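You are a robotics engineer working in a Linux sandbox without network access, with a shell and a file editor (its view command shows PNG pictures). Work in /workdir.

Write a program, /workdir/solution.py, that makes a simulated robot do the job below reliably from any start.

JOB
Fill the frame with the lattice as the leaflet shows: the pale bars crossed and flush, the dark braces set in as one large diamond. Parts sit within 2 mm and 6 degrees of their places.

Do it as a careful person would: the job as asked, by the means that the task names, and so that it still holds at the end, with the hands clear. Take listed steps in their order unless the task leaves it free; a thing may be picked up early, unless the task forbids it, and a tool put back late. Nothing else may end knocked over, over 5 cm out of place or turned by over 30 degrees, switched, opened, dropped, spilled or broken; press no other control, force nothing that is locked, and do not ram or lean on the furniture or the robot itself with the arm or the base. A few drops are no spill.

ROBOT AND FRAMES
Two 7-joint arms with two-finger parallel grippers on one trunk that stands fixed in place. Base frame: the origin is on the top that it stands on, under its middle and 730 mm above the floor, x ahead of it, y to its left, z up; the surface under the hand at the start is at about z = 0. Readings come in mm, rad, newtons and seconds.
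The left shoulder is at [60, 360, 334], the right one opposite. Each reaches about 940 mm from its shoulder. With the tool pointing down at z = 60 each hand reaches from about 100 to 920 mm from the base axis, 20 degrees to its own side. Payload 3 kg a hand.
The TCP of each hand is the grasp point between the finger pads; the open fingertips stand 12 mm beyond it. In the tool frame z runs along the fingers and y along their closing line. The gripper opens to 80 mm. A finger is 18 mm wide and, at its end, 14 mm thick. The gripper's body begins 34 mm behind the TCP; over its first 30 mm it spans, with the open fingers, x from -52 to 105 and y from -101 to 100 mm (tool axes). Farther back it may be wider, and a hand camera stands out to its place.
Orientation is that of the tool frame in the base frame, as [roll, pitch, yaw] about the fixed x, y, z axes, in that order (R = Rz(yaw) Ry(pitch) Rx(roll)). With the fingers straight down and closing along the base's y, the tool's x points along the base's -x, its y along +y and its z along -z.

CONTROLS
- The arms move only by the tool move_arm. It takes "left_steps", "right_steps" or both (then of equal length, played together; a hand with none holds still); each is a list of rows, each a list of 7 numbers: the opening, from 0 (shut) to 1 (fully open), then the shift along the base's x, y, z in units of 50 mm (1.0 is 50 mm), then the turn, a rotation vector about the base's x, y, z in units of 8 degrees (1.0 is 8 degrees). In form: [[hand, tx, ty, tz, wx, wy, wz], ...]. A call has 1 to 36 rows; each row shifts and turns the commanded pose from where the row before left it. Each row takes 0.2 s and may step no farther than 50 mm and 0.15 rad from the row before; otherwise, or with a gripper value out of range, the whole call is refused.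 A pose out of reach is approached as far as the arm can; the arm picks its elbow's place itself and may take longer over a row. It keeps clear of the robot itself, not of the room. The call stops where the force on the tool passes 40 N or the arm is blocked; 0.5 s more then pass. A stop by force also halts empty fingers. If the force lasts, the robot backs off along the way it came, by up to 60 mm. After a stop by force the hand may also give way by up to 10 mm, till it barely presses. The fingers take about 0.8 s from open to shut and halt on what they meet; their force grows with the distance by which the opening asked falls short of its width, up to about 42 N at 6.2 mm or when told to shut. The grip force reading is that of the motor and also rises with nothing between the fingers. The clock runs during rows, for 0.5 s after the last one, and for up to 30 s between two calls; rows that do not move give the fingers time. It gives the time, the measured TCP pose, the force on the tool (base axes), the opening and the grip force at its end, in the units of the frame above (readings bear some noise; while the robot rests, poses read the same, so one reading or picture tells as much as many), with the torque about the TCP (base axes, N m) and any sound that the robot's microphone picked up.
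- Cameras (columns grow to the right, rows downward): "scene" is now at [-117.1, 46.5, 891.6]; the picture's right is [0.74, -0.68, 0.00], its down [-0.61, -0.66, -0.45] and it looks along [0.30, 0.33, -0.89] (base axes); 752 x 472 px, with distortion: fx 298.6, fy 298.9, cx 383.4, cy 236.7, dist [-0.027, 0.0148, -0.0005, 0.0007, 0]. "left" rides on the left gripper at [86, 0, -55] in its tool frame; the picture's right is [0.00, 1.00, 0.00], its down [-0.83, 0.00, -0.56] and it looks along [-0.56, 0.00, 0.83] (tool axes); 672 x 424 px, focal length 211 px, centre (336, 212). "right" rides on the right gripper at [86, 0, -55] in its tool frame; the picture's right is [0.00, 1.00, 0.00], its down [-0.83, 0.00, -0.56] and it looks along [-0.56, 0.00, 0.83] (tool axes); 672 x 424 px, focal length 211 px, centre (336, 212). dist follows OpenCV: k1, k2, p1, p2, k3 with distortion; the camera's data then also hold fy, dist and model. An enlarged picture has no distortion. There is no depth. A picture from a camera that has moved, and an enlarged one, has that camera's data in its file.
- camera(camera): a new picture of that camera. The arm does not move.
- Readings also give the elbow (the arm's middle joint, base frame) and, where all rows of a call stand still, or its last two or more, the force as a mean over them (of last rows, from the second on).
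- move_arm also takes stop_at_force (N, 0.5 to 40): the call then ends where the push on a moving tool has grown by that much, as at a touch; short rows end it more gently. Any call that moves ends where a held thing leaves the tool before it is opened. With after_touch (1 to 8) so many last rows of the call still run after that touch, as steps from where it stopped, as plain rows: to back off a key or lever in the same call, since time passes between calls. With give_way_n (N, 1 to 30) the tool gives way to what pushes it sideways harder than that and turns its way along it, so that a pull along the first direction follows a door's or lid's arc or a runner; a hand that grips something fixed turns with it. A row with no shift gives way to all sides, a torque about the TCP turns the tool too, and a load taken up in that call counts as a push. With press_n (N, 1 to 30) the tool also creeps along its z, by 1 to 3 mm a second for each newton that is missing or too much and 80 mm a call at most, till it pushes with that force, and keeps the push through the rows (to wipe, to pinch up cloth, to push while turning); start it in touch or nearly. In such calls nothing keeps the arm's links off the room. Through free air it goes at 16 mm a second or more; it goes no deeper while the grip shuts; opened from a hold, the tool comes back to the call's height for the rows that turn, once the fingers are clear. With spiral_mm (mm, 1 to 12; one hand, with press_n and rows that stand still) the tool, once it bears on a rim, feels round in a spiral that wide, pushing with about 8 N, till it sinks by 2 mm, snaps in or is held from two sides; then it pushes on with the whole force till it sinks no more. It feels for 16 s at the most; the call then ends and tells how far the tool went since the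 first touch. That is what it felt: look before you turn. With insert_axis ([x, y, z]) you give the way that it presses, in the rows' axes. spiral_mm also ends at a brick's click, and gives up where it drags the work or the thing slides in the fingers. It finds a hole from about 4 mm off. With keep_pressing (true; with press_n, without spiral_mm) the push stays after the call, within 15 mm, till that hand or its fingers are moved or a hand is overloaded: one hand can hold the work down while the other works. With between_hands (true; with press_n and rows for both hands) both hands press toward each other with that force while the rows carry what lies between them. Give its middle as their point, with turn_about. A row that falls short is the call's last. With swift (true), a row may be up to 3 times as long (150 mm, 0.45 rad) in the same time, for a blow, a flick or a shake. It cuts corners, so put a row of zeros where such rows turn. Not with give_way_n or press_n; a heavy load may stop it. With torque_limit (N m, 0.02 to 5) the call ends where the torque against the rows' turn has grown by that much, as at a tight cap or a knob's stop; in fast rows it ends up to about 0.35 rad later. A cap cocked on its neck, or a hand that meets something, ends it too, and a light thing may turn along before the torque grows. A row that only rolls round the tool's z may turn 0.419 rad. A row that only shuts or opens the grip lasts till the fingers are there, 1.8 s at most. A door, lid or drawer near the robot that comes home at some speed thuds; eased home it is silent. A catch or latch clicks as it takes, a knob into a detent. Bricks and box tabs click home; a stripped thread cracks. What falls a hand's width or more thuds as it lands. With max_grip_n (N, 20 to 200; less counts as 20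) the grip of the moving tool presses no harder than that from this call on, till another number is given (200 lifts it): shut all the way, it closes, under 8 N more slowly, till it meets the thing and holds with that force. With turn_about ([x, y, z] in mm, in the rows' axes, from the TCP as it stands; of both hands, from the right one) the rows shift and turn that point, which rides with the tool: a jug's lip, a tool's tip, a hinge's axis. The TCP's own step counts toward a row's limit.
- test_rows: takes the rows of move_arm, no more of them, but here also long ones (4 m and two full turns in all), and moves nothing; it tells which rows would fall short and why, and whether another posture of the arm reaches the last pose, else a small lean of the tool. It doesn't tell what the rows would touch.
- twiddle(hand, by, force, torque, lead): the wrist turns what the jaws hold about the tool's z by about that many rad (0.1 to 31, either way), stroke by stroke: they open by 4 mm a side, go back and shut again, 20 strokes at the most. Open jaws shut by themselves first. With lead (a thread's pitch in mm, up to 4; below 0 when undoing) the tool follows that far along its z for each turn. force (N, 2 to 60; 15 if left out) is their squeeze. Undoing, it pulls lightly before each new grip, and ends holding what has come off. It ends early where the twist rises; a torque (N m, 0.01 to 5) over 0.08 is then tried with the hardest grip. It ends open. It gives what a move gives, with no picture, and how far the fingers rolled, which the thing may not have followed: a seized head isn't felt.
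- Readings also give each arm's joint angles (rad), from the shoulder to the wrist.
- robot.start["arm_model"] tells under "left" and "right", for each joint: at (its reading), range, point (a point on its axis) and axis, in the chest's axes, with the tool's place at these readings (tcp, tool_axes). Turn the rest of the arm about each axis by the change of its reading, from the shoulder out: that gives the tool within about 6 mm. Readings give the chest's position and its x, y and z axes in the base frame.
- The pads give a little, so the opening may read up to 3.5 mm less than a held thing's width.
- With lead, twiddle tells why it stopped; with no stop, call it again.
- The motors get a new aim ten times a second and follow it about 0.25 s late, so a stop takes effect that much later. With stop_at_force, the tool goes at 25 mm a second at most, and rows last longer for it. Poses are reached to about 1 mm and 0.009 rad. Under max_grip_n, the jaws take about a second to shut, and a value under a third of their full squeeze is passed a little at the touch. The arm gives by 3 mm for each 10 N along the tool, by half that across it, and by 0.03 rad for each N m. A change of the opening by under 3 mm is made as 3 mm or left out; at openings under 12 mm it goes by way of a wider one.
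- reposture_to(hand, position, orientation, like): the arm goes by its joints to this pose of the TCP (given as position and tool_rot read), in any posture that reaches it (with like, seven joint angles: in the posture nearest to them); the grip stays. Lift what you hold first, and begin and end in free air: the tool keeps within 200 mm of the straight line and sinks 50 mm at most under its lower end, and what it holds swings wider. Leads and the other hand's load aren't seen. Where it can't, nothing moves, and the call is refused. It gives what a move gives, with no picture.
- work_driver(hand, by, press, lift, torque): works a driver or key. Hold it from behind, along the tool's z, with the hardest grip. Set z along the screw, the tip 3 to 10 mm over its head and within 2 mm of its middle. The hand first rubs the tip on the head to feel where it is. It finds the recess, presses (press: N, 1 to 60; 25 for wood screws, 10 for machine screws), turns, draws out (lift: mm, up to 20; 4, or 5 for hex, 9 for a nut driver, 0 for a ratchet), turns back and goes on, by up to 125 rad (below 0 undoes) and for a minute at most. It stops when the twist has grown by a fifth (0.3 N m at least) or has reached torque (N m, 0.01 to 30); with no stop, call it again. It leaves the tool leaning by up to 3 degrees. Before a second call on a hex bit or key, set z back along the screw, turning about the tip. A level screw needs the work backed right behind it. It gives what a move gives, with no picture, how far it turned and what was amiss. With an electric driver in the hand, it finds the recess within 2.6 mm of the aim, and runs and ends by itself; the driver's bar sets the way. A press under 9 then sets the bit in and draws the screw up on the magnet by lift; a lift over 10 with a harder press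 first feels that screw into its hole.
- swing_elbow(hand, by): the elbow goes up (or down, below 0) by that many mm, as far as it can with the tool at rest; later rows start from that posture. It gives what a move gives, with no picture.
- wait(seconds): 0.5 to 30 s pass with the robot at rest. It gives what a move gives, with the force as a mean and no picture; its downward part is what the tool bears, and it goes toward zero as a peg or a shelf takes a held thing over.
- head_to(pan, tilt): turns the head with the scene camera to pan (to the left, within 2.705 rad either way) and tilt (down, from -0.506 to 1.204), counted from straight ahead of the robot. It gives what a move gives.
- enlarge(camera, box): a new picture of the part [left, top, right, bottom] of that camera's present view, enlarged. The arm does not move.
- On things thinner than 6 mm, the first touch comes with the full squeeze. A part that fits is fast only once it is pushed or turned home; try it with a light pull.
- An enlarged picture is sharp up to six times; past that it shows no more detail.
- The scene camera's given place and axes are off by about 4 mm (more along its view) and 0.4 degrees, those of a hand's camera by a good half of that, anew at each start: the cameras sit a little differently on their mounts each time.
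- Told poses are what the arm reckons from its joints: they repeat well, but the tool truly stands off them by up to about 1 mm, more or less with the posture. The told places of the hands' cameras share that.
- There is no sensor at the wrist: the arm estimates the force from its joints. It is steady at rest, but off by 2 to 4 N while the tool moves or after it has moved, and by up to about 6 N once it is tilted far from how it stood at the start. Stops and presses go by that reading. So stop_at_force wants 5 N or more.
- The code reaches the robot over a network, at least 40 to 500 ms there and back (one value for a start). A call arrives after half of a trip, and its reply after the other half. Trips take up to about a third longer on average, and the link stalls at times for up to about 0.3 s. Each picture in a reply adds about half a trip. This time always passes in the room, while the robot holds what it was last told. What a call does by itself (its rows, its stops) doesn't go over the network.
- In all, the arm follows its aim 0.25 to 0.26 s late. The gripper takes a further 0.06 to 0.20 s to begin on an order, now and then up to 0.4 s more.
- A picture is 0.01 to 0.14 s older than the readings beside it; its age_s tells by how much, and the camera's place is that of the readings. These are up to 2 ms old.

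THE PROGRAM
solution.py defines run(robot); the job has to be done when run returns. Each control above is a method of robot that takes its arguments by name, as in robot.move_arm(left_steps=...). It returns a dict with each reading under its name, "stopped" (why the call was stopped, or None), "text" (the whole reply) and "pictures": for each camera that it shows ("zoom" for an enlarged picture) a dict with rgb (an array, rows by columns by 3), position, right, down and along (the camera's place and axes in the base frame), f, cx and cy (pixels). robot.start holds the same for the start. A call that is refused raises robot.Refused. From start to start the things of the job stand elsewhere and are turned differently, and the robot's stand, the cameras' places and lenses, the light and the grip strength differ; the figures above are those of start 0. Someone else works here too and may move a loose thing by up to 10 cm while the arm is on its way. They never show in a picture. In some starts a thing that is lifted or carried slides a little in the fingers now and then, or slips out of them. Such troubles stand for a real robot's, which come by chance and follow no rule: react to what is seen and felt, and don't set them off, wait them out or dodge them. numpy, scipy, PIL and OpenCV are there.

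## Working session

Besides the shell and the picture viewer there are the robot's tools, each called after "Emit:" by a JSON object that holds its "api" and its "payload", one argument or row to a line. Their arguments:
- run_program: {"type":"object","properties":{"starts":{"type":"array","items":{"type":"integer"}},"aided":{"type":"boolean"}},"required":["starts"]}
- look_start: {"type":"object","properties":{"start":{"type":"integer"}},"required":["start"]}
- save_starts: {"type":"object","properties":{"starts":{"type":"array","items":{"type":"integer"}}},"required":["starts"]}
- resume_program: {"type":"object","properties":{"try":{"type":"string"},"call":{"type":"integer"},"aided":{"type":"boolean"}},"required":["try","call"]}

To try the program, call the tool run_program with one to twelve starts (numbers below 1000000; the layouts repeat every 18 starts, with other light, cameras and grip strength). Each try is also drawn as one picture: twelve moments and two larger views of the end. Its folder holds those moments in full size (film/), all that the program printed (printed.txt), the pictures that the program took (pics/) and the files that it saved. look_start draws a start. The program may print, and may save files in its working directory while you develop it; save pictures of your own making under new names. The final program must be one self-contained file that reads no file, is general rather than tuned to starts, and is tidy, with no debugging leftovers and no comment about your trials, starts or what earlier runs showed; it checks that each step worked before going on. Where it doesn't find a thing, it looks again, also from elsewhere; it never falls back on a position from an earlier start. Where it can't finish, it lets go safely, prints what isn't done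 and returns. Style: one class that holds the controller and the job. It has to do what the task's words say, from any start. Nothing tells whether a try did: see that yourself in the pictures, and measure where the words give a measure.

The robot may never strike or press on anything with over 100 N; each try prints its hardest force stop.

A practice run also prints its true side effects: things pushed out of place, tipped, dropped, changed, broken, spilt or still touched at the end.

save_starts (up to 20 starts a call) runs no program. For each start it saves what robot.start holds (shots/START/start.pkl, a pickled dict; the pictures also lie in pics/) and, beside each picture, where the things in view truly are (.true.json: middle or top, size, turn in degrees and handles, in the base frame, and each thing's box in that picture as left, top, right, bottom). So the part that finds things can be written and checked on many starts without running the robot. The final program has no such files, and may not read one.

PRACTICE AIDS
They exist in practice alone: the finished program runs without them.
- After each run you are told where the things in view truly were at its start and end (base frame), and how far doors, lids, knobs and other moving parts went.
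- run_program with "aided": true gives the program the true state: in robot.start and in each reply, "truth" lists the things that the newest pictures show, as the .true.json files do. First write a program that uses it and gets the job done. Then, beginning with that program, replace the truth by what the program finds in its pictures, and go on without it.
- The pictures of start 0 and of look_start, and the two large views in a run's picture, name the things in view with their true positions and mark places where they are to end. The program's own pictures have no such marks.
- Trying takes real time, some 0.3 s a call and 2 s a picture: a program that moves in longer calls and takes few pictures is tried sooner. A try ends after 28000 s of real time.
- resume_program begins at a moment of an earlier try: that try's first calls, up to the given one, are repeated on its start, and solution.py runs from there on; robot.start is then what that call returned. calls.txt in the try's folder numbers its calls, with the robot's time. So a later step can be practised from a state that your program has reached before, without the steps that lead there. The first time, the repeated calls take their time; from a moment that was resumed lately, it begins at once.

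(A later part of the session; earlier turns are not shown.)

```bash
cd /workdir && cat src/00_head.py src/10_kin.py src/20_motion.py src/30_view.py
```

```text
"""Fill the lattice frame: three bars, three bars across them, then the diamond of eight braces.

Lengths are in mm and angles in degrees; a pose is a 4 x 4 matrix in the base frame.
A part's own axes are x along it, y through its thickness and z up when it stands on its edge.
"""
import contextlib
import itertools
import math
from types import SimpleNamespace

import cv2
import numpy as np
from scipy import ndimage
from scipy.spatial import ConvexHull
from scipy.spatial.transform import Rotation

HANDS = ("left", "right")

# The kit.
LENGTH = {"bar": 191.0, "brace": 57.0}
THICK, TALL, CHAMFER = 5.0, 16.0, 0.8
PITCH = 46.25
INNER, OUTER = 90.0, 106.0
BOARD_Z, RAIL_Z, FLOOR_Z, TOP_Z = 11.0, 16.0, 14.0, 30.0
RIM = np.array([(*spot, 0.0) for side in (-98.0, 98.0) for along in (np.arange(4) - 1.5) * PITCH
                for spot in ((side, along), (along, side))])  # spots on the frame's rim, between its slots
# The board and what is fixed on it, as seen from the frame's middle: x from, x to, y from, y to, top.
BOARD = (-143, 167, -390, 390, BOARD_Z)
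FITTINGS = [(-107, 131, 191, 209, RAIL_Z), (-107, 131, 331, 349, RAIL_Z), (-95, 112, -214, -190, RAIL_Z),
            (-95, 112, -322, -298, RAIL_Z), (-119, 119, -69, 69, RAIL_Z), (-69, 69, -119, 119, RAIL_Z),
            (-140, -119, -69, 69, BOARD_Z)]
BENCH_HALF = 545.0  # farther to the side than this, the bench belongs to other kits
WALL, WALL_Z = 350.0, 900.0  # the window wall, as seen from the frame's middle
LEAFLET_SLOPE, LEAFLET_Z = 2.05, 270.0
FOOT, FOOT_ROOM, FOOT_Z = 78, 104, 300.0  # an arm's foot: its radius, and how near the robot lets a hand come
MAP_CORNER, MAP_SIZE = np.array([-100.0, -1100.0]), (1100, 2200)

# The hand.
FULL_GAP, TIP, PAD_HALF = 80.0, 12.0, 9.0
DOWN = np.diag([-1.0, 1.0, -1.0, 1.0])
CAMERA = np.array([[0.0, -0.8275, -0.5616, 86.0], [1.0, 0.0, 0.0, 0.0],
                   [0.0, -0.5616, 0.8275, -55.0], [0.0, 0.0, 0.0, 1.0]])
SAFE_Z, EASY_RADIUS, HOVER = 380.0, 430.0, 45.0
AHEAD, WIDE = [176, 0, 496, 262], [116, 0, 556, 278]  # parts of a hand camera's picture that the fingers leave free

FLUSH = 1.3  # by how much a part may feel higher or lower than the rim
RAISED = 1.8  # how much too high the frame is once it has ridden up on its cleats
PATIENCE = 24  # how many rounds in a row may bring no further part in

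# What each further handling of a part costs in planning.
RELAY, HAND_OVER = 20.0, 25.0


def shift(x=0.0, y=0.0, z=0.0):
    pose = np.eye(4)
    pose[:3, 3] = x, y, z
    return pose


def screw(six):
    """The pose with this shift and rotation vector."""
    pose = shift(*six[:3])
    pose[:3, :3] = cv2.Rodrigues(np.radians(np.array(six[3:], float)))[0]
    return pose


def unscrew(pose):
    return np.r_[pose[:3, 3], Rotation.from_matrix(pose[:3, :3]).as_rotvec(degrees=True)]


def turn(x=0.0, y=0.0, z=0.0):
    return screw((0, 0, 0, x, y, z))


def carry(pose, points):
    """Points taken along by one pose or by each of several."""
    return points @ np.swapaxes(pose[..., :3, :3], -1, -2) + pose[..., None, :3, 3]


def grid(*axes):
    return np.array(list(itertools.product(*axes)), float)


def wrap(angle, period=360.0):
    return (angle + period / 2) % period - period / 2


def heading(vector):
    return math.degrees(math.atan2(vector[1], vector[0]))


def levelled(pose):
    """A pose's place and heading in the plane of the table."""
    return shift(*pose[:2, 3]) @ turn(z=heading(pose[:2, 0]))


inverse = np.linalg.inv
length = np.linalg.norm


class Surprise(Exception):
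    """A step did not work out, so the bench has to be looked over anew."""


class LatticeJob:
    """The controller of both arms, and the job."""

    def __init__(self, robot):
        self.robot = robot
        self.state = dict(robot.start)
        self.arms = {hand: self.arm_model(hand) for hand in HANDS}
        self.aim = {hand: self.tool(hand) for hand in HANDS}
        self.readings = {hand: 1 for hand in HANDS}
        self.gap = {hand: FULL_GAP for hand in HANDS}
        self.mount = {hand: np.eye(4) for hand in HANDS}
        self.held = {hand: None for hand in HANDS}
        self.parked = {hand: False for hand in HANDS}
        self.tint = {}
        self.finger_points, self.body_points = self.hand_shape()
        self.grips = {(kind, flat): self.grip_table(kind, flat) for kind in LENGTH for flat in (False, True)}
        self.refused = []
        self.frame = self.overview = None
        self.places = self.leaflet()
        self.parts = []
        self.surveys, self.reseats, self.doubts = 0, 0, []
        self.leaflet_foot, self.foreign = np.array([BOARD[1] + 6]), None
        self.ground = self.solid = self.tight = self.wide = np.zeros(MAP_SIZE[::-1], np.float32)

    @staticmethod
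    def leaflet():
        """The parts' places in the frame, numbered by the leaflet's steps."""
        def place(step, kind, x, y, yaw, flip=0):
            pose = shift(x * PITCH, y * PITCH, FLOOR_Z + TALL / 2) @ turn(z=yaw) @ turn(x=flip)
            return SimpleNamespace(step=step, kind=kind, pose=pose, done=False, doubted=False, tries=0, pressed=0)

        places = [place(2, "bar", k, 0, 90) for k in (0, 1, -1)] + [place(3, "bar", 0, k, 0, 180) for k in (0, 1, -1)]
        for step, side in ((4, 1), (5, -1)):
            places += [place(step, "brace", x, y * side, -math.copysign(45, x * side))
                       for x, y in ((1.5, 0.5), (0.5, 1.5), (-0.5, 1.5), (-1.5, 0.5))]
        return places

    # ---------------------------------------------------------------- kinematics

    def arm_model(self, hand):
        model = self.robot.start["arm_model"][hand]
        chest = np.array(self.state["chest position"], float)
        axes = np.array(model["axis"], float)
        axes /= length(axes, axis=1, keepdims=True)
        tool = shift(*(chest + model["tcp"]))
        tool[:3, :3] = Rotation.from_matrix(np.array(model["tool_axes"]).T).as_matrix()
        low, high = np.array(model["range"], float).T
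        low[3] = max(low[3], 0.62)  # the elbow stays bent
        arm = SimpleNamespace(at=np.array(model["at"], float), low=low, high=high, axes=axes, tool=tool,
                              points=chest + np.array(model["point"], float),
                              cross=np.array([np.cross(np.eye(3), axis) for axis in axes]))
        arm.base = arm.points[0, :2]
        arm.ready = np.array([0.0, 0.3, 0.0, 2.1, 0.0, 0.74, (low[6] + high[6]) / 2])
        arm.rest = np.array([0.0, -0.8, 0.0, 1.6, 0.0, 1.4, arm.ready[6]])
        arm.mid_twist = heading(-self.forward(arm, arm.ready[None])[0][0, :3, 0])
        return arm

    @staticmethod
    def forward(arm, joints):
        """Tool poses, with the joints' points and axes, for rows of joint angles."""
        chain = np.tile(np.eye(4), (len(joints), 1, 1))
        points, axes = np.empty((2, len(joints), 7, 3))
        for i, cross in enumerate(arm.cross):
            points[:, i] = chain[:, :3, :3] @ arm.points[i] + chain[:, :3, 3]
            axes[:, i] = chain[:, :3, :3] @ arm.axes[i]
            angle = (joints[:, i] - arm.at[i])[:, None, None]
            chain[:, :3, :3] = chain[:, :3, :3] @ (np.eye(3) + np.sin(angle) * cross + (1 - np.cos(angle)) * (cross @ cross))
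            chain[:, :3, 3] = points[:, i] - chain[:, :3, :3] @ arm.points[i]
        return chain @ arm.tool, points, axes

    def posture(self, hand, poses):
        """Elbow-up joint angles for tool poses, and their strain: infinite where a pose is out of reach."""
        arm, poses = self.arms[hand], np.reshape(poses, (-1, 4, 4))
        polar = self.to_polar(hand, poses)
        joints = np.tile(arm.ready, (len(poses), 1))
        joints[:, 0] = np.radians(polar[:, 0]) * np.sign(arm.axes[0, 2])
        joints[:, 6] -= np.radians(polar[:, 3]) * np.sign(arm.axes[6] @ arm.tool[:3, 2])
        ease = np.array([1.0, 1.0, 0.05, 1.0, 1.0, 1.0, 1.0])
        for _ in range(16):
            joints = np.clip(joints, arm.low + 0.06, arm.high - 0.06)
            tool, points, axes = self.forward(arm, joints)
            spin = Rotation.from_matrix(poses[:, :3, :3] @ tool[:, :3, :3].transpose(0, 2, 1)).as_rotvec()
            error = np.c_[(poses[:, :3, 3] - tool[:, :3, 3]) / 300, spin]
            slope = np.concatenate([np.cross(axes, tool[:, None, :3, 3] - points) / 300, axes], axis=2)
            eased = slope * ease[:, None]
            step = (eased @ np.linalg.solve(slope.transpose(0, 2, 1) @ eased + 2e-3 * np.eye(6), error[..., None]))[..., 0]
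            joints = joints + step * np.minimum(1.0, 0.5 / (np.abs(step).max(axis=1, keepdims=True) + 1e-9))
        margin = np.minimum(joints - arm.low, arm.high - joints)
        strain = np.exp(-margin / 0.15).sum(axis=1) + 0.2 * joints[:, 2] ** 2 + 0.1 * joints[:, 4] ** 2
        return joints, np.where((length(error, axis=1) < 1e-3) & (np.abs(joints[:, 2]) < 0.7), strain, np.inf)

    def to_polar(self, hand, poses):
        """Poses as bearing, radius and height about the arm's base, twist from the wrist's middle, and lean."""
        arm = self.arms[hand]
        x, y = (poses[:, :2, 3] - arm.base).T
        bearing = np.degrees(np.arctan2(y, x))
        qx, qy, qz, qw = Rotation.from_matrix((poses @ DOWN)[:, :3, :3]).as_quat().T
        yaw = 2 * np.arctan2(qz, qw)
        lean = Rotation.from_rotvec(np.outer(-yaw, [0, 0, 1])) * Rotation.from_quat(np.c_[qx, qy, qz, qw])
        twist = wrap(np.degrees(yaw) - bearing - arm.mid_twist)
        return np.c_[bearing, np.hypot(x, y), poses[:, 2, 3], twist, lean.as_rotvec(degrees=True)[:, :2]]

    def from_polar(self, hand, bearing, radius, height, twist, lean_x=0.0, lean_y=0.0):
        arm = self.arms[hand]
        return (shift(*arm.base, height) @ turn(z=bearing) @ shift(radius) @ turn(z=twist + arm.mid_twist)
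                @ turn(lean_x, lean_y) @ DOWN)

    # -------------------------------------------------------------------- motion

    def tool(self, hand):
        pose = shift(*self.state[hand + "_position"])
        pose[:3, :3] = Rotation.from_euler("xyz", self.state[hand + "_tool_rot"]).as_matrix()
        return pose

    def rows(self, hand, poses, step=math.inf, swing=math.inf):
        """Rows that lead from the commanded pose through these poses, none longer than step and swing."""
        rows, last = [], self.aim[hand]
        for pose in poses:
            way, spin = pose[:3, 3] - last[:3, 3], unscrew(pose @ inverse(last))[3:]
            count = max(1, math.ceil(max(length(way) / step, length(spin) / swing)))
            rows += [[self.gap[hand] / FULL_GAP, *(way / count / 50).tolist(), *(spin / count / 8).tolist()]] * count
            last = pose
        return rows

    def move(self, hand, poses, step=48.0, **options):
        """Go through the poses; False where the arm was stopped or fell short.

        After a stop the commanded pose is known only roughly, so it is averaged from the readings that follow.
        """
        rows = self.rows(hand, poses, step, 8.4)
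        self.parked[hand] = False
        for first in range(0, len(rows), 36):
            self.state.update(self.robot.move_arm(**{hand + "_steps": rows[first:first + 36]}, **options))
            if self.state["stopped"]:
                break
        miss = unscrew(inverse(poses[-1]) @ self.tool(hand))
        arrived = not self.state["stopped"] and length(miss[:3]) < 8 and length(miss[3:]) < 4
        pressing = length(self.state[hand + "_force"]) > 6
        if self.state["stopped"] or not (arrived or pressing):
            self.aim[hand], self.readings[hand] = self.tool(hand), 0
        elif not pressing and not options:
            self.readings[hand] += 1
            self.aim[hand] = poses[-1] @ screw(miss / self.readings[hand])
        else:
            self.aim[hand] = poses[-1]
        self.check_hold(hand)
        return arrived

    def check_hold(self, hand):
        held = self.held[hand]
        if held and not -3.6 < self.state[hand + "_finger_gap"] - held.width < 2.5:
            self.held[hand] = None
            self.doubts.append(self.aim[hand][:2, 3])
            self.note("lost", self.state[hand + "_finger_gap"], held.width, self.tool(hand)[:3, 3])
            raise Surprise(f"the {hand} hand does not hold its {held.kind}")

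    def objection(self, hand, way, then):
        """What the arm has against going through these poses from its present posture; empty if nothing."""
        picked = [way[i] for i in np.unique(np.linspace(0, len(way) - 1, 30).round().astype(int))] + list(then)
        try:
            text = self.robot.test_rows(**{hand + "_steps": self.rows(hand, picked)})["text"]
        except self.robot.Refused as refusal:
            return str(refusal)
        return text if "fall short" in text else ""

    def set_gap(self, hand, gap, force=200):
        self.gap[hand] = gap
        self.state.update(self.robot.move_arm(**{hand + "_steps": [[gap / FULL_GAP] + [0.0] * 6] * 2}, max_grip_n=force))

    def reposture(self, hand, joints):
        """Go by the joints into this posture, high above the bench."""
        pose = self.forward(self.arms[hand], joints[None])[0][0]
        try:
            self.state.update(self.robot.reposture_to(
                hand=hand, position=pose[:3, 3].tolist(), like=joints.tolist(),
                orientation=Rotation.from_matrix(pose[:3, :3]).as_euler("xyz").tolist()))
        except self.robot.Refused:
            return False
        arrived = length(self.tool(hand)[:3, 3] - pose[:3, 3]) < 8
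        self.aim[hand], self.readings[hand] = (pose, 1) if arrived else (self.tool(hand), 0)
        self.parked[hand] = False
        self.check_hold(hand)
        return arrived

    def easy_pose(self, hand, pose, bearing=None):
        """The upright pose in the direction of this one, at an easy radius and at the height where nothing stands."""
        polar = self.to_polar(hand, pose[None])[0]
        return self.from_polar(hand, bearing or polar[0], EASY_RADIUS, SAFE_Z, np.clip(polar[3], -140, 140))

    def rise(self, hand):
        if self.aim[hand][2, 3] < SAFE_Z + 200:
            self.move(hand, self.route(hand, self.aim[hand], self.easy_pose(hand, self.aim[hand])))

    def park(self, hand):
        """Raise the arm tall over its own base, where it leaves the other one the most room."""
        if not self.parked[hand]:
            self.rise(hand)
            self.parked[hand] = self.reposture(hand, self.arms[hand].rest)

    def route(self, hand, start, goal):
        """Poses from start to goal round the arm's base, kept off the wall and lifted over whatever stands between."""
        first, last = self.to_polar(hand, np.array([start, goal]))
        change = last - first
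        way = length([math.radians(change[0]) * max(first[1], last[1]), change[1], change[2]])
        count = max(2, math.ceil(max(way / 44, length([change[0] + change[3], *change[4:]]) / 7.8)))
        poses = np.array([self.from_polar(hand, *(first + change * k / count)) for k in range(count + 1)])
        poses[:, 0, 3] = np.minimum(poses[:, 0, 3], max(start[0, 3], goal[0, 3], EASY_RADIUS))
        poses[:, 2, 3] += ndimage.maximum_filter1d(self.lift_needed(hand, poses), 3, mode="nearest")
        return [*poses, goal]

    def travel(self, hand, goal, then=(), alone=True):
        """Take the hand to a pose in free air, from which it can go on through the poses then.

        The other arm is parked first, unless both are at work. What the arm can't do is kept out of later plans.
        """
        if alone:
            self.park(HANDS[hand == "left"])
        way, objection = [], "parked"
        if not self.parked[hand]:
            way = self.route(hand, self.aim[hand], goal)
            objection = self.objection(hand, way, then)
        if objection and "no clear posture" not in objection:
            self.rise(hand)
            easy = self.easy_pose(hand, goal, None if alone else math.copysign(20, self.arms[hand].base[1]))
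            self.reposture(hand, self.posture(hand, easy)[0][0])
            way = self.route(hand, self.aim[hand], goal)
            objection = self.objection(hand, way, then)
        if objection or not self.move(hand, way):
            self.refused.append((hand, [goal, *then][-1]))
            if not objection:
                raise Surprise(f"the {hand} arm was held up on its way")
        return not objection

    # ------------------------------------------------------------------ pictures

    def photo(self, hand, box=None):
        """A picture of the hand's camera, or an enlarged one of this box."""
        reply = self.robot.camera(camera=hand) if box is None else self.robot.enlarge(camera=hand, box=box)
        return self.as_view(hand, reply["pictures"][hand if box is None else "zoom"], self.tool(hand))

    @staticmethod
    def as_view(hand, picture, tool):
        told = shift(*picture["position"])
        told[:3, :3] = Rotation.from_matrix(np.c_[picture["right"], picture["down"], picture["along"]]).as_matrix()
        return SimpleNamespace(hand=hand, told=told, tool=tool, f=picture["f"], rgb=np.float32(picture["rgb"]) + 4,
                               centre=np.array([picture["cx"], picture["cy"]]) - 0.5, likeness={})

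    def eye(self, view):
        return view.told @ self.mount[view.hand]

    def project(self, view, points):
        local = carry(inverse(self.eye(view)), points)
        return view.centre + view.f * local[..., :2] / np.maximum(local[..., 2:], 1.0)

    def sample(self, view, field, points):
        """A picture's values where it shows these points; nan beyond its edges."""
        at = np.float32(self.project(view, points))[None]
        return cv2.remap(field, at[..., 0], at[..., 1], cv2.INTER_LINEAR, borderValue=math.nan)[0]

    def homography(self, view, corner, scale=1.0):
        """The mapping into the view from a plan on the plane of the pose corner: columns along its x, rows along its y."""
        lens = np.array([[view.f, 0, view.centre[0]], [0, view.f, view.centre[1]], [0, 0, 1]])
        return lens @ (inverse(self.eye(view)) @ corner)[:3, [0, 1, 3]] @ np.diag([scale, scale, 1])

    def plan_view(self, view, image, corner, size, scale=1.0):
        mapping = self.homography(view, corner, scale)
        return cv2.warpPerspective(image, mapping, size, flags=cv2.INTER_LINEAR | cv2.WARP_INVERSE_MAP)

    @staticmethod
    def greenness(rgb):
        red, green, blue = cv2.split(cv2.GaussianBlur(rgb, (0, 0), 1.0))
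        return np.minimum(2 * green - red - blue, 4 * (green - blue) + 0.3 * green) / (red + green + blue)

    def spot_frame(self, view):
        """The frame's rough pose, from its green floor; None where the view shows no such square."""
        corner, scale = shift(0, -900, FLOOR_Z + 4), 2.0
        green = self.plan_view(view, self.greenness(view.rgb), corner, (450, 900), scale) > 0.06
        green = cv2.morphologyEx(np.uint8(green), cv2.MORPH_OPEN, np.ones((3, 3), np.uint8))
        green = cv2.morphologyEx(green, cv2.MORPH_CLOSE, np.ones((15, 15), np.uint8))
        squares = []
        for outline in cv2.findContours(green, cv2.RETR_EXTERNAL, cv2.CHAIN_APPROX_SIMPLE)[0]:
            middle, sides, angle = cv2.minAreaRect(outline)
            misfit = np.abs(np.array(sides) * scale - 2 * INNER + 6).max()
            if misfit < 22 and cv2.contourArea(outline) > 0.85 * sides[0] * sides[1]:
                squares.append((misfit, shift(middle[0] * scale, middle[1] * scale - 900) @ turn(z=wrap(angle, 90))))
        return min(squares, key=lambda square: square[0])[1] if squares else None
```

```bash
cd /workdir && cat src/40_fit.py src/45_parts.py
```

```text
    # ------------------------------------------------------------- model fitting

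    def trace(self, view, field, pose, points, along, inside, reach):
        """Find a model's edges in a picture: where field rises towards their inner side, within reach pixels.

        Gives the model points that met an edge, the edges' normals and places, and their steepness.
        """
        at, ahead, within = (self.project(view, carry(pose, p)) for p in (points, points + along, points + inside))
        normal = (ahead - at)[:, ::-1] * [1, -1]
        normal *= (np.sign(np.sum(normal * (within - at), axis=1)) / (length(normal, axis=1) + 1e-9))[:, None]
        steps = np.arange(-reach - 2, reach + 2.1, 0.5)
        probes = np.float32(at[:, None] + steps[:, None] * normal[:, None])
        profile = ndimage.map_coordinates(field, probes.transpose(2, 0, 1)[::-1], order=1, cval=math.nan)
        slope = ndimage.gaussian_filter1d(profile, 1.6, axis=1, order=1, mode="nearest") * 2
        seen = np.isfinite(slope).all(axis=1)
        slope = np.nan_to_num(slope)
        best = 4 + np.argmax((slope * (1 - 0.5 * (steps / (reach + 2)) ** 2))[:, 4:-4], axis=1)
        before, peak, after = (slope[np.arange(len(at)), best + k] for k in (-1, 0, 1))
        offset = steps[best] + np.clip(0.25 * (after - before) / np.maximum(2 * peak - before - after, 1e-6), -0.5, 0.5)
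        place = np.sum(normal * at, axis=1) + offset
        return SimpleNamespace(view=view, points=points[seen], normal=normal[seen], place=place[seen], steep=peak[seen])

    @staticmethod
    def settle(state, spread, traces, in_camera, slack):
        """Adjust state, expected within spread of zero, till the model's edges lie on the traced ones.

        in_camera(state, view) is the model's pose in a camera. Also gives each edge point's miss in pixels.
        """
        def misses(trial):
            local = [carry(in_camera(trial, t.view), t.points) for t in traces]
            return np.concatenate([np.sum((t.view.centre + t.view.f * p[:, :2] / p[:, 2:]) * t.normal, axis=1) - t.place
                                   for t, p in zip(traces, local)])

        trust = np.concatenate([t.trust for t in traces])
        miss = misses(state)
        slope = np.array([misses(state + nudge) - miss for nudge in np.eye(len(state)) * 0.01]).T * 100
        prior, step = np.diag(np.array(spread, float) ** -2), np.zeros(len(state))
        for width in slack * np.array([2.0, 1.0, 0.5, 0.3, 0.3]):
            weight = trust / (1 + ((miss + slope @ step) / width) ** 2) ** 2
            step = -np.linalg.solve(slope.T * weight @ slope + prior, slope.T @ (weight * miss) + prior @ state)
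        return state + step, miss + slope @ step

    def floor_edges(self, view, frame):
        """Points on the outlines of the green floor that the view sees in each empty cell."""
        eye = (inverse(frame) @ self.eye(view))[:3, 3]
        points, along, inside = [], [], []
        for low, high in self.open_cells():
            thrown = [eye[:2] + (corner - eye[:2]) * (eye[2] - FLOOR_Z) / (eye[2] - TOP_Z + 0.4) for corner in (low, high)]
            seen = np.maximum(low, thrown[0]), np.minimum(high, thrown[1])
            if (seen[1] - seen[0]).min() < 8:
                continue
            for axis, side in itertools.product((0, 1), (0, 1)):
                edge = np.zeros((max(2, int((seen[1] - seen[0])[1 - axis] / 3)), 3))
                edge[:, 1 - axis] = np.linspace(seen[0][1 - axis] + 3, seen[1][1 - axis] - 3, len(edge))
                edge[:, axis], edge[:, 2] = seen[side][axis], FLOOR_Z
                if seen[side][axis] == thrown[side][axis]:
                    edge = eye + (edge - eye) * (eye[2] - TOP_Z + 0.4) / (eye[2] - FLOOR_Z)
                points.append(edge)
                along.append(np.tile(np.eye(3)[1 - axis], (len(edge), 1)))
                inside.append(np.tile(np.eye(3)[axis] * (1 - 2 * side), (len(edge), 1)))
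        return [np.concatenate(rows or [np.zeros((0, 3))]) for rows in (points, along, inside)]

    def open_cells(self):
        """The lower and upper corners of the cells between the bars that are in, without those that have a brace."""
        walls = [[-INNER - THICK / 2, INNER + THICK / 2] for _ in range(2)]
        for place in self.places:
            if place.done and place.kind == "bar":
                across = int(abs(place.pose[0, 0]) > 0.5)
                walls[across].append(place.pose[across, 3])
        braces = [place.pose[:2, 3] for place in self.places if place.done and place.kind == "brace"]
        for xs, ys in itertools.product(*(itertools.pairwise(sorted(wall)) for wall in walls)):
            low, high = np.array([xs[0], ys[0]]) + THICK / 2, np.array([xs[1], ys[1]]) - THICK / 2
            if not any((low < brace).all() and (brace < high).all() for brace in braces):
                yield low, high

    def trace_floor(self, view, frame, reach):
        found = self.trace(view, -self.likeness(view, "held"), frame, *self.floor_edges(view, frame), reach)
        found.trust = np.clip(found.steep / 0.05 - 0.5, 0, 1)
        return found

    def fit_frame(self, view, frame, spread, reaches):
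        """The frame's pose as this view has it; None where its floor is not there."""
        state = np.zeros(6)
        for reach in reaches:
            found = self.trace_floor(view, frame @ screw(state), reach)
            if found.trust.sum() < 20:
                return None
            state, miss = self.settle(state, spread, [found], lambda s, v: inverse(self.eye(v)) @ frame @ screw(s), reach)
        return frame @ screw(state) if np.sum(found.trust * (np.abs(miss) < 2.5)) > 0.35 * len(miss) else None

    def fit_mount(self, views):
        """Find how a hand's camera sits on its mount, from views of the frame with the wrist turned differently."""
        hand, frame, state = views[0].hand, self.frame, np.zeros(12)
        for reach in (20, 10, 5, 3):
            found = [self.trace_floor(view, frame @ screw(state[:6]), reach) for view in views]
            state, miss = self.settle(state, (8, 8, 0.05, 0.05, 0.05, 2, 2, 2, 5, 0.25, 0.25, 0.25), found,
                                      lambda s, v: inverse(v.told @ screw(s[6:])) @ frame @ screw(s[:6]), reach)
            self.mount[hand] = screw(state[6:])
        self.frame = frame @ shift(*state[:2]) @ turn(z=state[5])
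        return np.mean(np.abs(miss) < 2.0) > 0.6

    # -------------------------------------------------------------- finding parts

    def region(self, view, pose, corners, margin=0):
        """The pixels that a convex body with these corners covers."""
        mask = np.zeros(view.rgb.shape[:2], np.uint8)
        points = carry(pose, corners)
        if carry(inverse(self.eye(view)), points)[:, 2].min() > 5:
            hull = np.int32(cv2.convexHull(np.float32(self.project(view, points))).round())
            cv2.polylines(cv2.fillConvexPoly(mask, hull, 1), [hull], True, 1, 2 * margin + 1)
        return mask > 0

    def learn_tint(self, view):
        """Take the grey board, which is the bluest thing round the frame, as this camera's colour reference."""
        logs = np.log(cv2.GaussianBlur(view.rgb, (0, 0), 1.5))
        ring = [self.region(view, self.frame, grid((-130, 160), ys, [BOARD_Z])) for ys in ((-185, -130), (130, 170))]
        board = logs[ring[0] | ring[1]]
        blue = board[:, 2] - board[:, 0]
        self.tint[view.hand] = np.median(board[blue >= np.percentile(blue, 40)], axis=0)

    def colours(self, view, blur=0.8):
        """Redness, blueness and brightness of a picture, as logarithms relative to the board's."""
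        red, green, blue = cv2.split(np.log(cv2.GaussianBlur(view.rgb, (0, 0), blur)) - self.tint[view.hand])
        return red - green, blue - green, green

    def likeness(self, view, kind):
        """How much each pixel looks like a brace, like the lit face of a bar, or like a held part over the green floor."""
        if kind == "held":
            return cv2.GaussianBlur(view.rgb[..., 0] - view.rgb[..., 1], (0, 0), 0.8) * (2.5 / view.rgb[..., 1].mean())
        if kind not in view.likeness:
            red, blue, bright = self.colours(view)
            if kind == "brace":
                score = np.minimum(20 * (red + blue) + 8 * red - 3 * bright - 4.4, 25 * (red - 0.12))
            else:
                shade = np.minimum(cv2.resize(ndimage.median_filter(bright[::8, ::8], 17), bright.shape[::-1]) + 0.25, 0)
                score = np.minimum.reduce([20 * (bright - shade - 0.27), 80 * (0.175 - red), 60 * (red - 0.02)])
            view.likeness[kind] = 0.5 + 0.5 * np.tanh(score / 2)
        return view.likeness[kind]

    @staticmethod
    def corners(kind):
        """A part's corners: its upper and lower edges are chamfered, and a brace is pointed at both ends."""
        rings = []
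        for top, cut in ((TALL / 2 - CHAMFER, 0), (TALL / 2, CHAMFER)):
            half, side = LENGTH[kind] / 2 - cut, THICK / 2 - cut
            if kind == "brace":
                rings.append(grid((0.4 * cut - half, half - 0.4 * cut), [0], (-top, top)))
                half = LENGTH[kind] / 2 - THICK / 2
            rings.append(grid((-half, half), (-side, side), (-top, top)))
        return np.concatenate(rings)

    def outline(self, view, kind, pose, whole):
        """Points round a part as the view sees it, or round its upper face only, with their edges' directions."""
        corners = self.corners(kind)
        if not whole:
            up = 1 if self.lies_flat(pose) else 2
            corners = grid(*((-size, size) for size in corners.max(axis=0) - CHAMFER / 2))
            corners = corners[corners[:, up] * pose[2, up] > 0]
        hull = cv2.convexHull(np.float32(self.project(view, carry(pose, corners))), returnPoints=False)[:, 0]
        points, along = [], []
        for start, end in zip(corners[hull], corners[np.roll(hull, 1)]):
            size = length(end - start)
            count = int(np.clip(size / 0.8, 1, max(6, size / 2.5)))
            points += [start + (end - start) * (k + 1) / (count + 1) for k in range(count)]
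            along += [(end - start) / size] * count
        points = np.array(points)
        return points, np.array(along), (corners.mean(axis=0) - points) * 0.1

    def in_sight(self, view, points):
        """Which points no step of the ground hides from a view."""
        rays = self.eye(view)[:3, 3] - points
        probes = points + rays / length(rays, axis=1, keepdims=True) * np.array([3.0, 6.0, 9.0, 13.0])[:, None, None]
        return (self.heights(self.ground, probes) < probes[..., 2] + 0.5).all(axis=0)

    def fit_part(self, kind, pose, views, spread, reaches=(6, 3, 1.5, 1), fingers=None):
        """A part's pose refined in these views, and the share of its outline that they bear out.

        The reaches are in mm. Of a loose bar only the lit upper face stands out. A part that is held by a tool
        at the pose fingers is seen whole against the green floor, as far as it sticks out towards the camera.
        """
        state, share, held = np.zeros(6), 0.0, fingers is not None
        for reach in reaches:
            now, found = pose @ screw(state), []
            for view in views:
                scale = view.f / max(carry(inverse(self.eye(view)), now[None, :3, 3])[0, 2], 40.0)
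                edges = self.outline(view, kind, now, whole=held or kind == "brace")
                points = carry(now, edges[0])
                keep = carry(inverse(fingers), points)[:, 0] > PAD_HALF + 3 if held else self.in_sight(view, points)
                if keep.sum() < 9:
                    continue
                seen = self.trace(view, self.likeness(view, "held" if held else kind), now,
                                  *(rows[keep] for rows in edges), max(2, round(reach * scale)))
                seen.weight = np.where(np.abs(seen.points[:, 0]) > LENGTH[kind] / 2 - 2, 3.0, 1.0)
                seen.clear, seen.scale = np.clip(seen.steep / 0.06 - 0.5, 0, 1), np.full(len(seen.steep), scale)
                seen.trust = seen.clear * seen.weight * 25 / keep.sum()
                seen.clear *= 1.0 if held else keep.mean() ** 0.4
                found += [seen] * (len(seen.points) > 8)
            if not found:
                return pose, 0.0
            clear, scale, weight = (np.concatenate([vars(seen)[name] for seen in found]) for name in ("clear", "scale", "weight"))
            state, miss = self.settle(state, spread, found, lambda s, v: inverse(self.eye(v)) @ pose @ screw(s),
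                                      max(3.0, reach * scale.mean()))
            share = np.average(clear * np.exp(-(miss / (0.8 + 0.8 * scale)) ** 2), weights=weight if kind == "bar" else None)
        return pose @ screw(state), share

    def fit_lengthwise(self, kind, pose, slides, *how, **options):
        """The best of the fits that begin so far along the part; a far one has to be clearly better."""
        fits = [self.fit_part(kind, pose @ shift(slide), *how, **options) for slide in slides]
        return max(fits, key=lambda fit: fit[1] - 0.002 * length(fit[0][:3, 3] - pose[:3, 3]))

    @staticmethod
    def lies_flat(pose):
        return abs(pose[2, 1]) > abs(pose[2, 2])

    def resting(self, kind, line, flat):
        """The ways a part may rest along the pose line, on its edge or flat: leaning on what is there, or level."""
        foot = grid(np.linspace(-0.48, 0.48, 49) * LENGTH[kind], np.linspace(-7, 7, 7) if flat else (-0.1, 0.1), [0])
        line = levelled(line)
        foot[:, 2] = self.heights(self.solid, carry(line, foot if flat else foot * [1, 0, 0]))
        faces = ConvexHull(np.r_[foot, [[0, 0, -10]]]).equations
        faces = faces[faces[:, 2] > 0.001]
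        *normal, offset = faces[np.argmin(-faces[:, 3] / faces[:, 2] - 0.01 * faces[:, 2])]
        lean = turn(y=heading([normal[2], normal[0]])) @ turn(x=-math.degrees(math.asin(normal[1])))
        bases = [shift(z=-offset / normal[2]) @ lean] if normal[2] > 0.8 else []
        if np.ptp(foot[:, 2]) > 0:
            bases.append(shift(z=foot[:, 2].min()))
        return [line @ base @ shift(z=(THICK if flat else TALL) / 2) @ turn(x=90 * flat) for base in bases]

    def fit_resting(self, kind, guess, views, asides):
        """The resting pose near a guess that fits the views best, and its share, less a little for what is unlikely."""
        views = [view for view in views if self.region(view, guess, self.corners(kind)).any()]
        line = levelled(guess)
        fits = []
        for flat, aside in itertools.product((False, True), asides):
            for start in self.resting(kind, line @ shift(y=aside), flat):
                leans = self.seat(start)[2, 2] < 0.9999
                height, roll, pitch = np.array([0.7, 2 if flat else 0.5, 100 / LENGTH[kind]]) * (1 if leans else 0.02)
                spread = (10, height, 6, roll, 8, pitch) if flat else (10, 6, height, roll, pitch, 8)
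                pose, share = self.fit_part(kind, start, views, spread)
                on_rails = not flat and carry(start, self.corners(kind))[:, 2].max() > BOARD_Z + TALL + 3
                buried = self.sunk(self.ground, self.seat(pose), self.footprint(kind, flat) * [0.9, 0.1, 1]) > 7
                fits.append((pose, share - 0.03 * leans - 0.1 * on_rails - 0.1 * buried))
        return max(fits, key=lambda fit: fit[1], default=(guess, 0.0))

    def notches_up(self, pose, views):
        """The bar's pose with z towards its notched edge."""
        flat = self.lies_flat(pose)
        up = pose if flat or pose[2, 2] > 0 else pose @ turn(x=180)
        along = (np.array([-PITCH, 0, PITCH])[:, None] + [-9, -7, -1.2, 0, 1.2, 7, 9]).ravel()

        def dip(view, y, z):
            bright = self.sample(view, self.colours(view)[2], carry(up, grid(along, [y], [z]))).reshape(3, 7)
            return bright[:, [0, 1, 5, 6]].mean(axis=1) - bright[:, 2:5].mean(axis=1)

        face = math.copysign(THICK / 2, up[2, 1])
        dips = np.concatenate([dip(view, face, 4.5) - dip(view, face, -4.5) if flat else dip(view, 0, TALL / 2) - 0.05
                               for view in views])
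        dips = dips[np.isfinite(dips)]
        return pose if len(dips) == 0 else up if np.median(dips) > 0 else up @ turn(x=180)

    def telling(self, view, kind):
        """The pixels of a view that can tell of a loose part: not the leaflets, nor fittings or known parts like it."""
        tall = cv2.warpPerspective(self.foreign, self.homography(view, shift(*MAP_CORNER)), view.rgb.shape[1::-1])
        clear = cv2.dilate(tall, np.ones((7, 7), np.uint8)) == 0
        if kind == "bar":
            rim = self.region(view, self.frame, grid((-OUTER, OUTER), (-OUTER, OUTER), [TOP_Z]))
            for x0, x1, y0, y1, top in FITTINGS:
                clear &= rim | ~self.region(view, self.frame, grid((x0, x1), (y0, y1), (BOARD_Z, top)), 2)
        else:
            for side in range(0, 360, 90):
                clear &= ~self.region(view, self.frame @ turn(z=side), grid([OUTER], (-OUTER, OUTER), (RAIL_Z, TOP_Z)))
        known = [self.frame @ place.pose for place in self.places if place.done and place.kind == kind]
        for pose in known + [part.pose for part in self.parts if part.kind == kind]:
            clear &= ~self.region(view, pose, self.corners(kind), 2)
        return clear

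    def evidence(self, views, masks, kind, corner, size, scale):
        """A plan of the bench: how well all views agree on this kind's colour, at the height where they agree best."""
        images = [cv2.blur(np.float32(np.dstack([self.likeness(view, kind) * mask, mask])), (2, 2))
                  for view, mask in zip(views, masks)]
        best = np.zeros(size[::-1], np.float32)
        for height in (4, 9, 14, 20, 26, 34, 44):
            total = sum(self.plan_view(view, image, corner @ shift(z=height), size, scale)
                        for view, image in zip(views, images))
            best = np.maximum(best, total[..., 0] / np.maximum(total[..., 1], 1.5))
        return 0.6 * best + 0.4 * cv2.GaussianBlur(best, (0, 0), 2.0)

    @staticmethod
    def best_stripe(plan, stripe):
        """The middle, direction and fullness of the fullest stripe of this length in a plan."""
        side = int(math.hypot(*plan.shape)) + 2
        best = (0.0, None, None)
        for angle in np.arange(0, 180, 170 / stripe):
            spin = cv2.getRotationMatrix2D((plan.shape[1] / 2, plan.shape[0] / 2), angle, 1)
            spin[:, 2] += (side - np.array(plan.shape[::-1])) / 2
            _, fullness, _, at = cv2.minMaxLoc(cv2.blur(cv2.warpAffine(plan, spin, (side, side)), (stripe, 1)))
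            if fullness > best[0]:
                best = (fullness, cv2.invertAffineTransform(spin) @ [*at, 1], angle)
        return best

    def find_parts(self, views, kind, least):
        """Further loose parts of one kind, whose outline the views bear out to at least this share."""
        known = [part for part in self.parts if part.kind == kind]
        wanted = sum(place.kind == kind and not place.done for place in self.places) - len(known)
        corner, size, scale = self.frame @ shift(-280, -540), (270, 540), 2.0
        masks = [self.telling(view, kind) for view in views]
        untried, found = np.ones(size[::-1], np.float32), []
        for _ in range(16 if wanted > 0 else 0):
            plan = self.evidence(views, masks, kind, corner, size, scale) * untried
            fullness, at, angle = self.best_stripe(plan, int(LENGTH[kind] / scale))
            if fullness < 0.3:
                break
            guess = corner @ shift(*at * scale, 15) @ turn(z=angle)
            pose, share = self.fit_resting(kind, guess, views, (0, -4, 4, -9, 9))
            if share < 0.85:
                again = self.fit_resting(kind, pose, views, (0, -1.5, 1.5, -4, 4))
                pose, share = max((pose, share), again, key=lambda fit: fit[1])
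            if kind == "bar":
                pose, share = self.fit_lengthwise(kind, pose, np.arange(-27, 28, 9), views, (6, 0.3, 0.3, 0.1, 0.1, 0.1))
            self.note(kind, fullness, unscrew(guess), pose, share)
            new = not any(self.overlap(kind, pose, other.pose) for other in known + found)
            if new and share > least and share * fullness > 0.25:
                found.append(SimpleNamespace(kind=kind, score=share * fullness, tries=0,
                                             pose=self.notches_up(pose, views) if kind == "bar" else pose))
                for view, mask in zip(views, masks):
                    mask &= ~self.region(view, pose, self.corners(kind), 2)
            else:
                ends = carry(inverse(corner) @ guess, grid((-LENGTH[kind] / 2, LENGTH[kind] / 2), [0], [0]))[:, :2]
                cv2.line(untried, *np.int32(np.rint(ends / scale)).tolist(), 0, 4)
        return sorted(found, key=lambda part: -part.score)[:wanted]

    @staticmethod
    def overlap(kind, pose, other):
        """Whether two poses are findings of one and the same part."""
        offset = inverse(pose) @ other
        return abs(offset[0, 3]) < LENGTH[kind] * 0.6 and length(offset[1:3, 3]) < 8 and abs(offset[0, 0]) > 0.95

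    def find_leaflets(self, views):
        """For each line across the bench, how far beyond the frame's middle the bare table ends."""
        corner, size = self.frame @ shift(BOARD[1] + 6, -700), (130, 1400)
        votes = np.zeros(size[::-1] + (2,), np.float32)
        for view in views:
            red, blue, _ = self.colours(view, 1.0)
            other = np.hypot(red - 0.22, blue + 0.28) > 0.1
            votes += self.plan_view(view, np.float32(np.dstack([other, np.ones_like(other)])), corner, size)
        taken = np.uint8(votes[..., 0] >= 0.5 * votes[..., 1])
        taken = cv2.morphologyEx(taken, cv2.MORPH_CLOSE, np.ones((5, 5), np.uint8))
        taken = cv2.morphologyEx(taken, cv2.MORPH_OPEN, np.ones((41, 25), np.uint8), borderValue=0)
        foot = np.where(taken.any(axis=1), taken.argmax(axis=1), size[0])
        self.leaflet_foot = BOARD[1] + 6 + ndimage.minimum_filter1d(ndimage.median_filter(foot, 61), 15)

    def note(self, *values):
        pass
```

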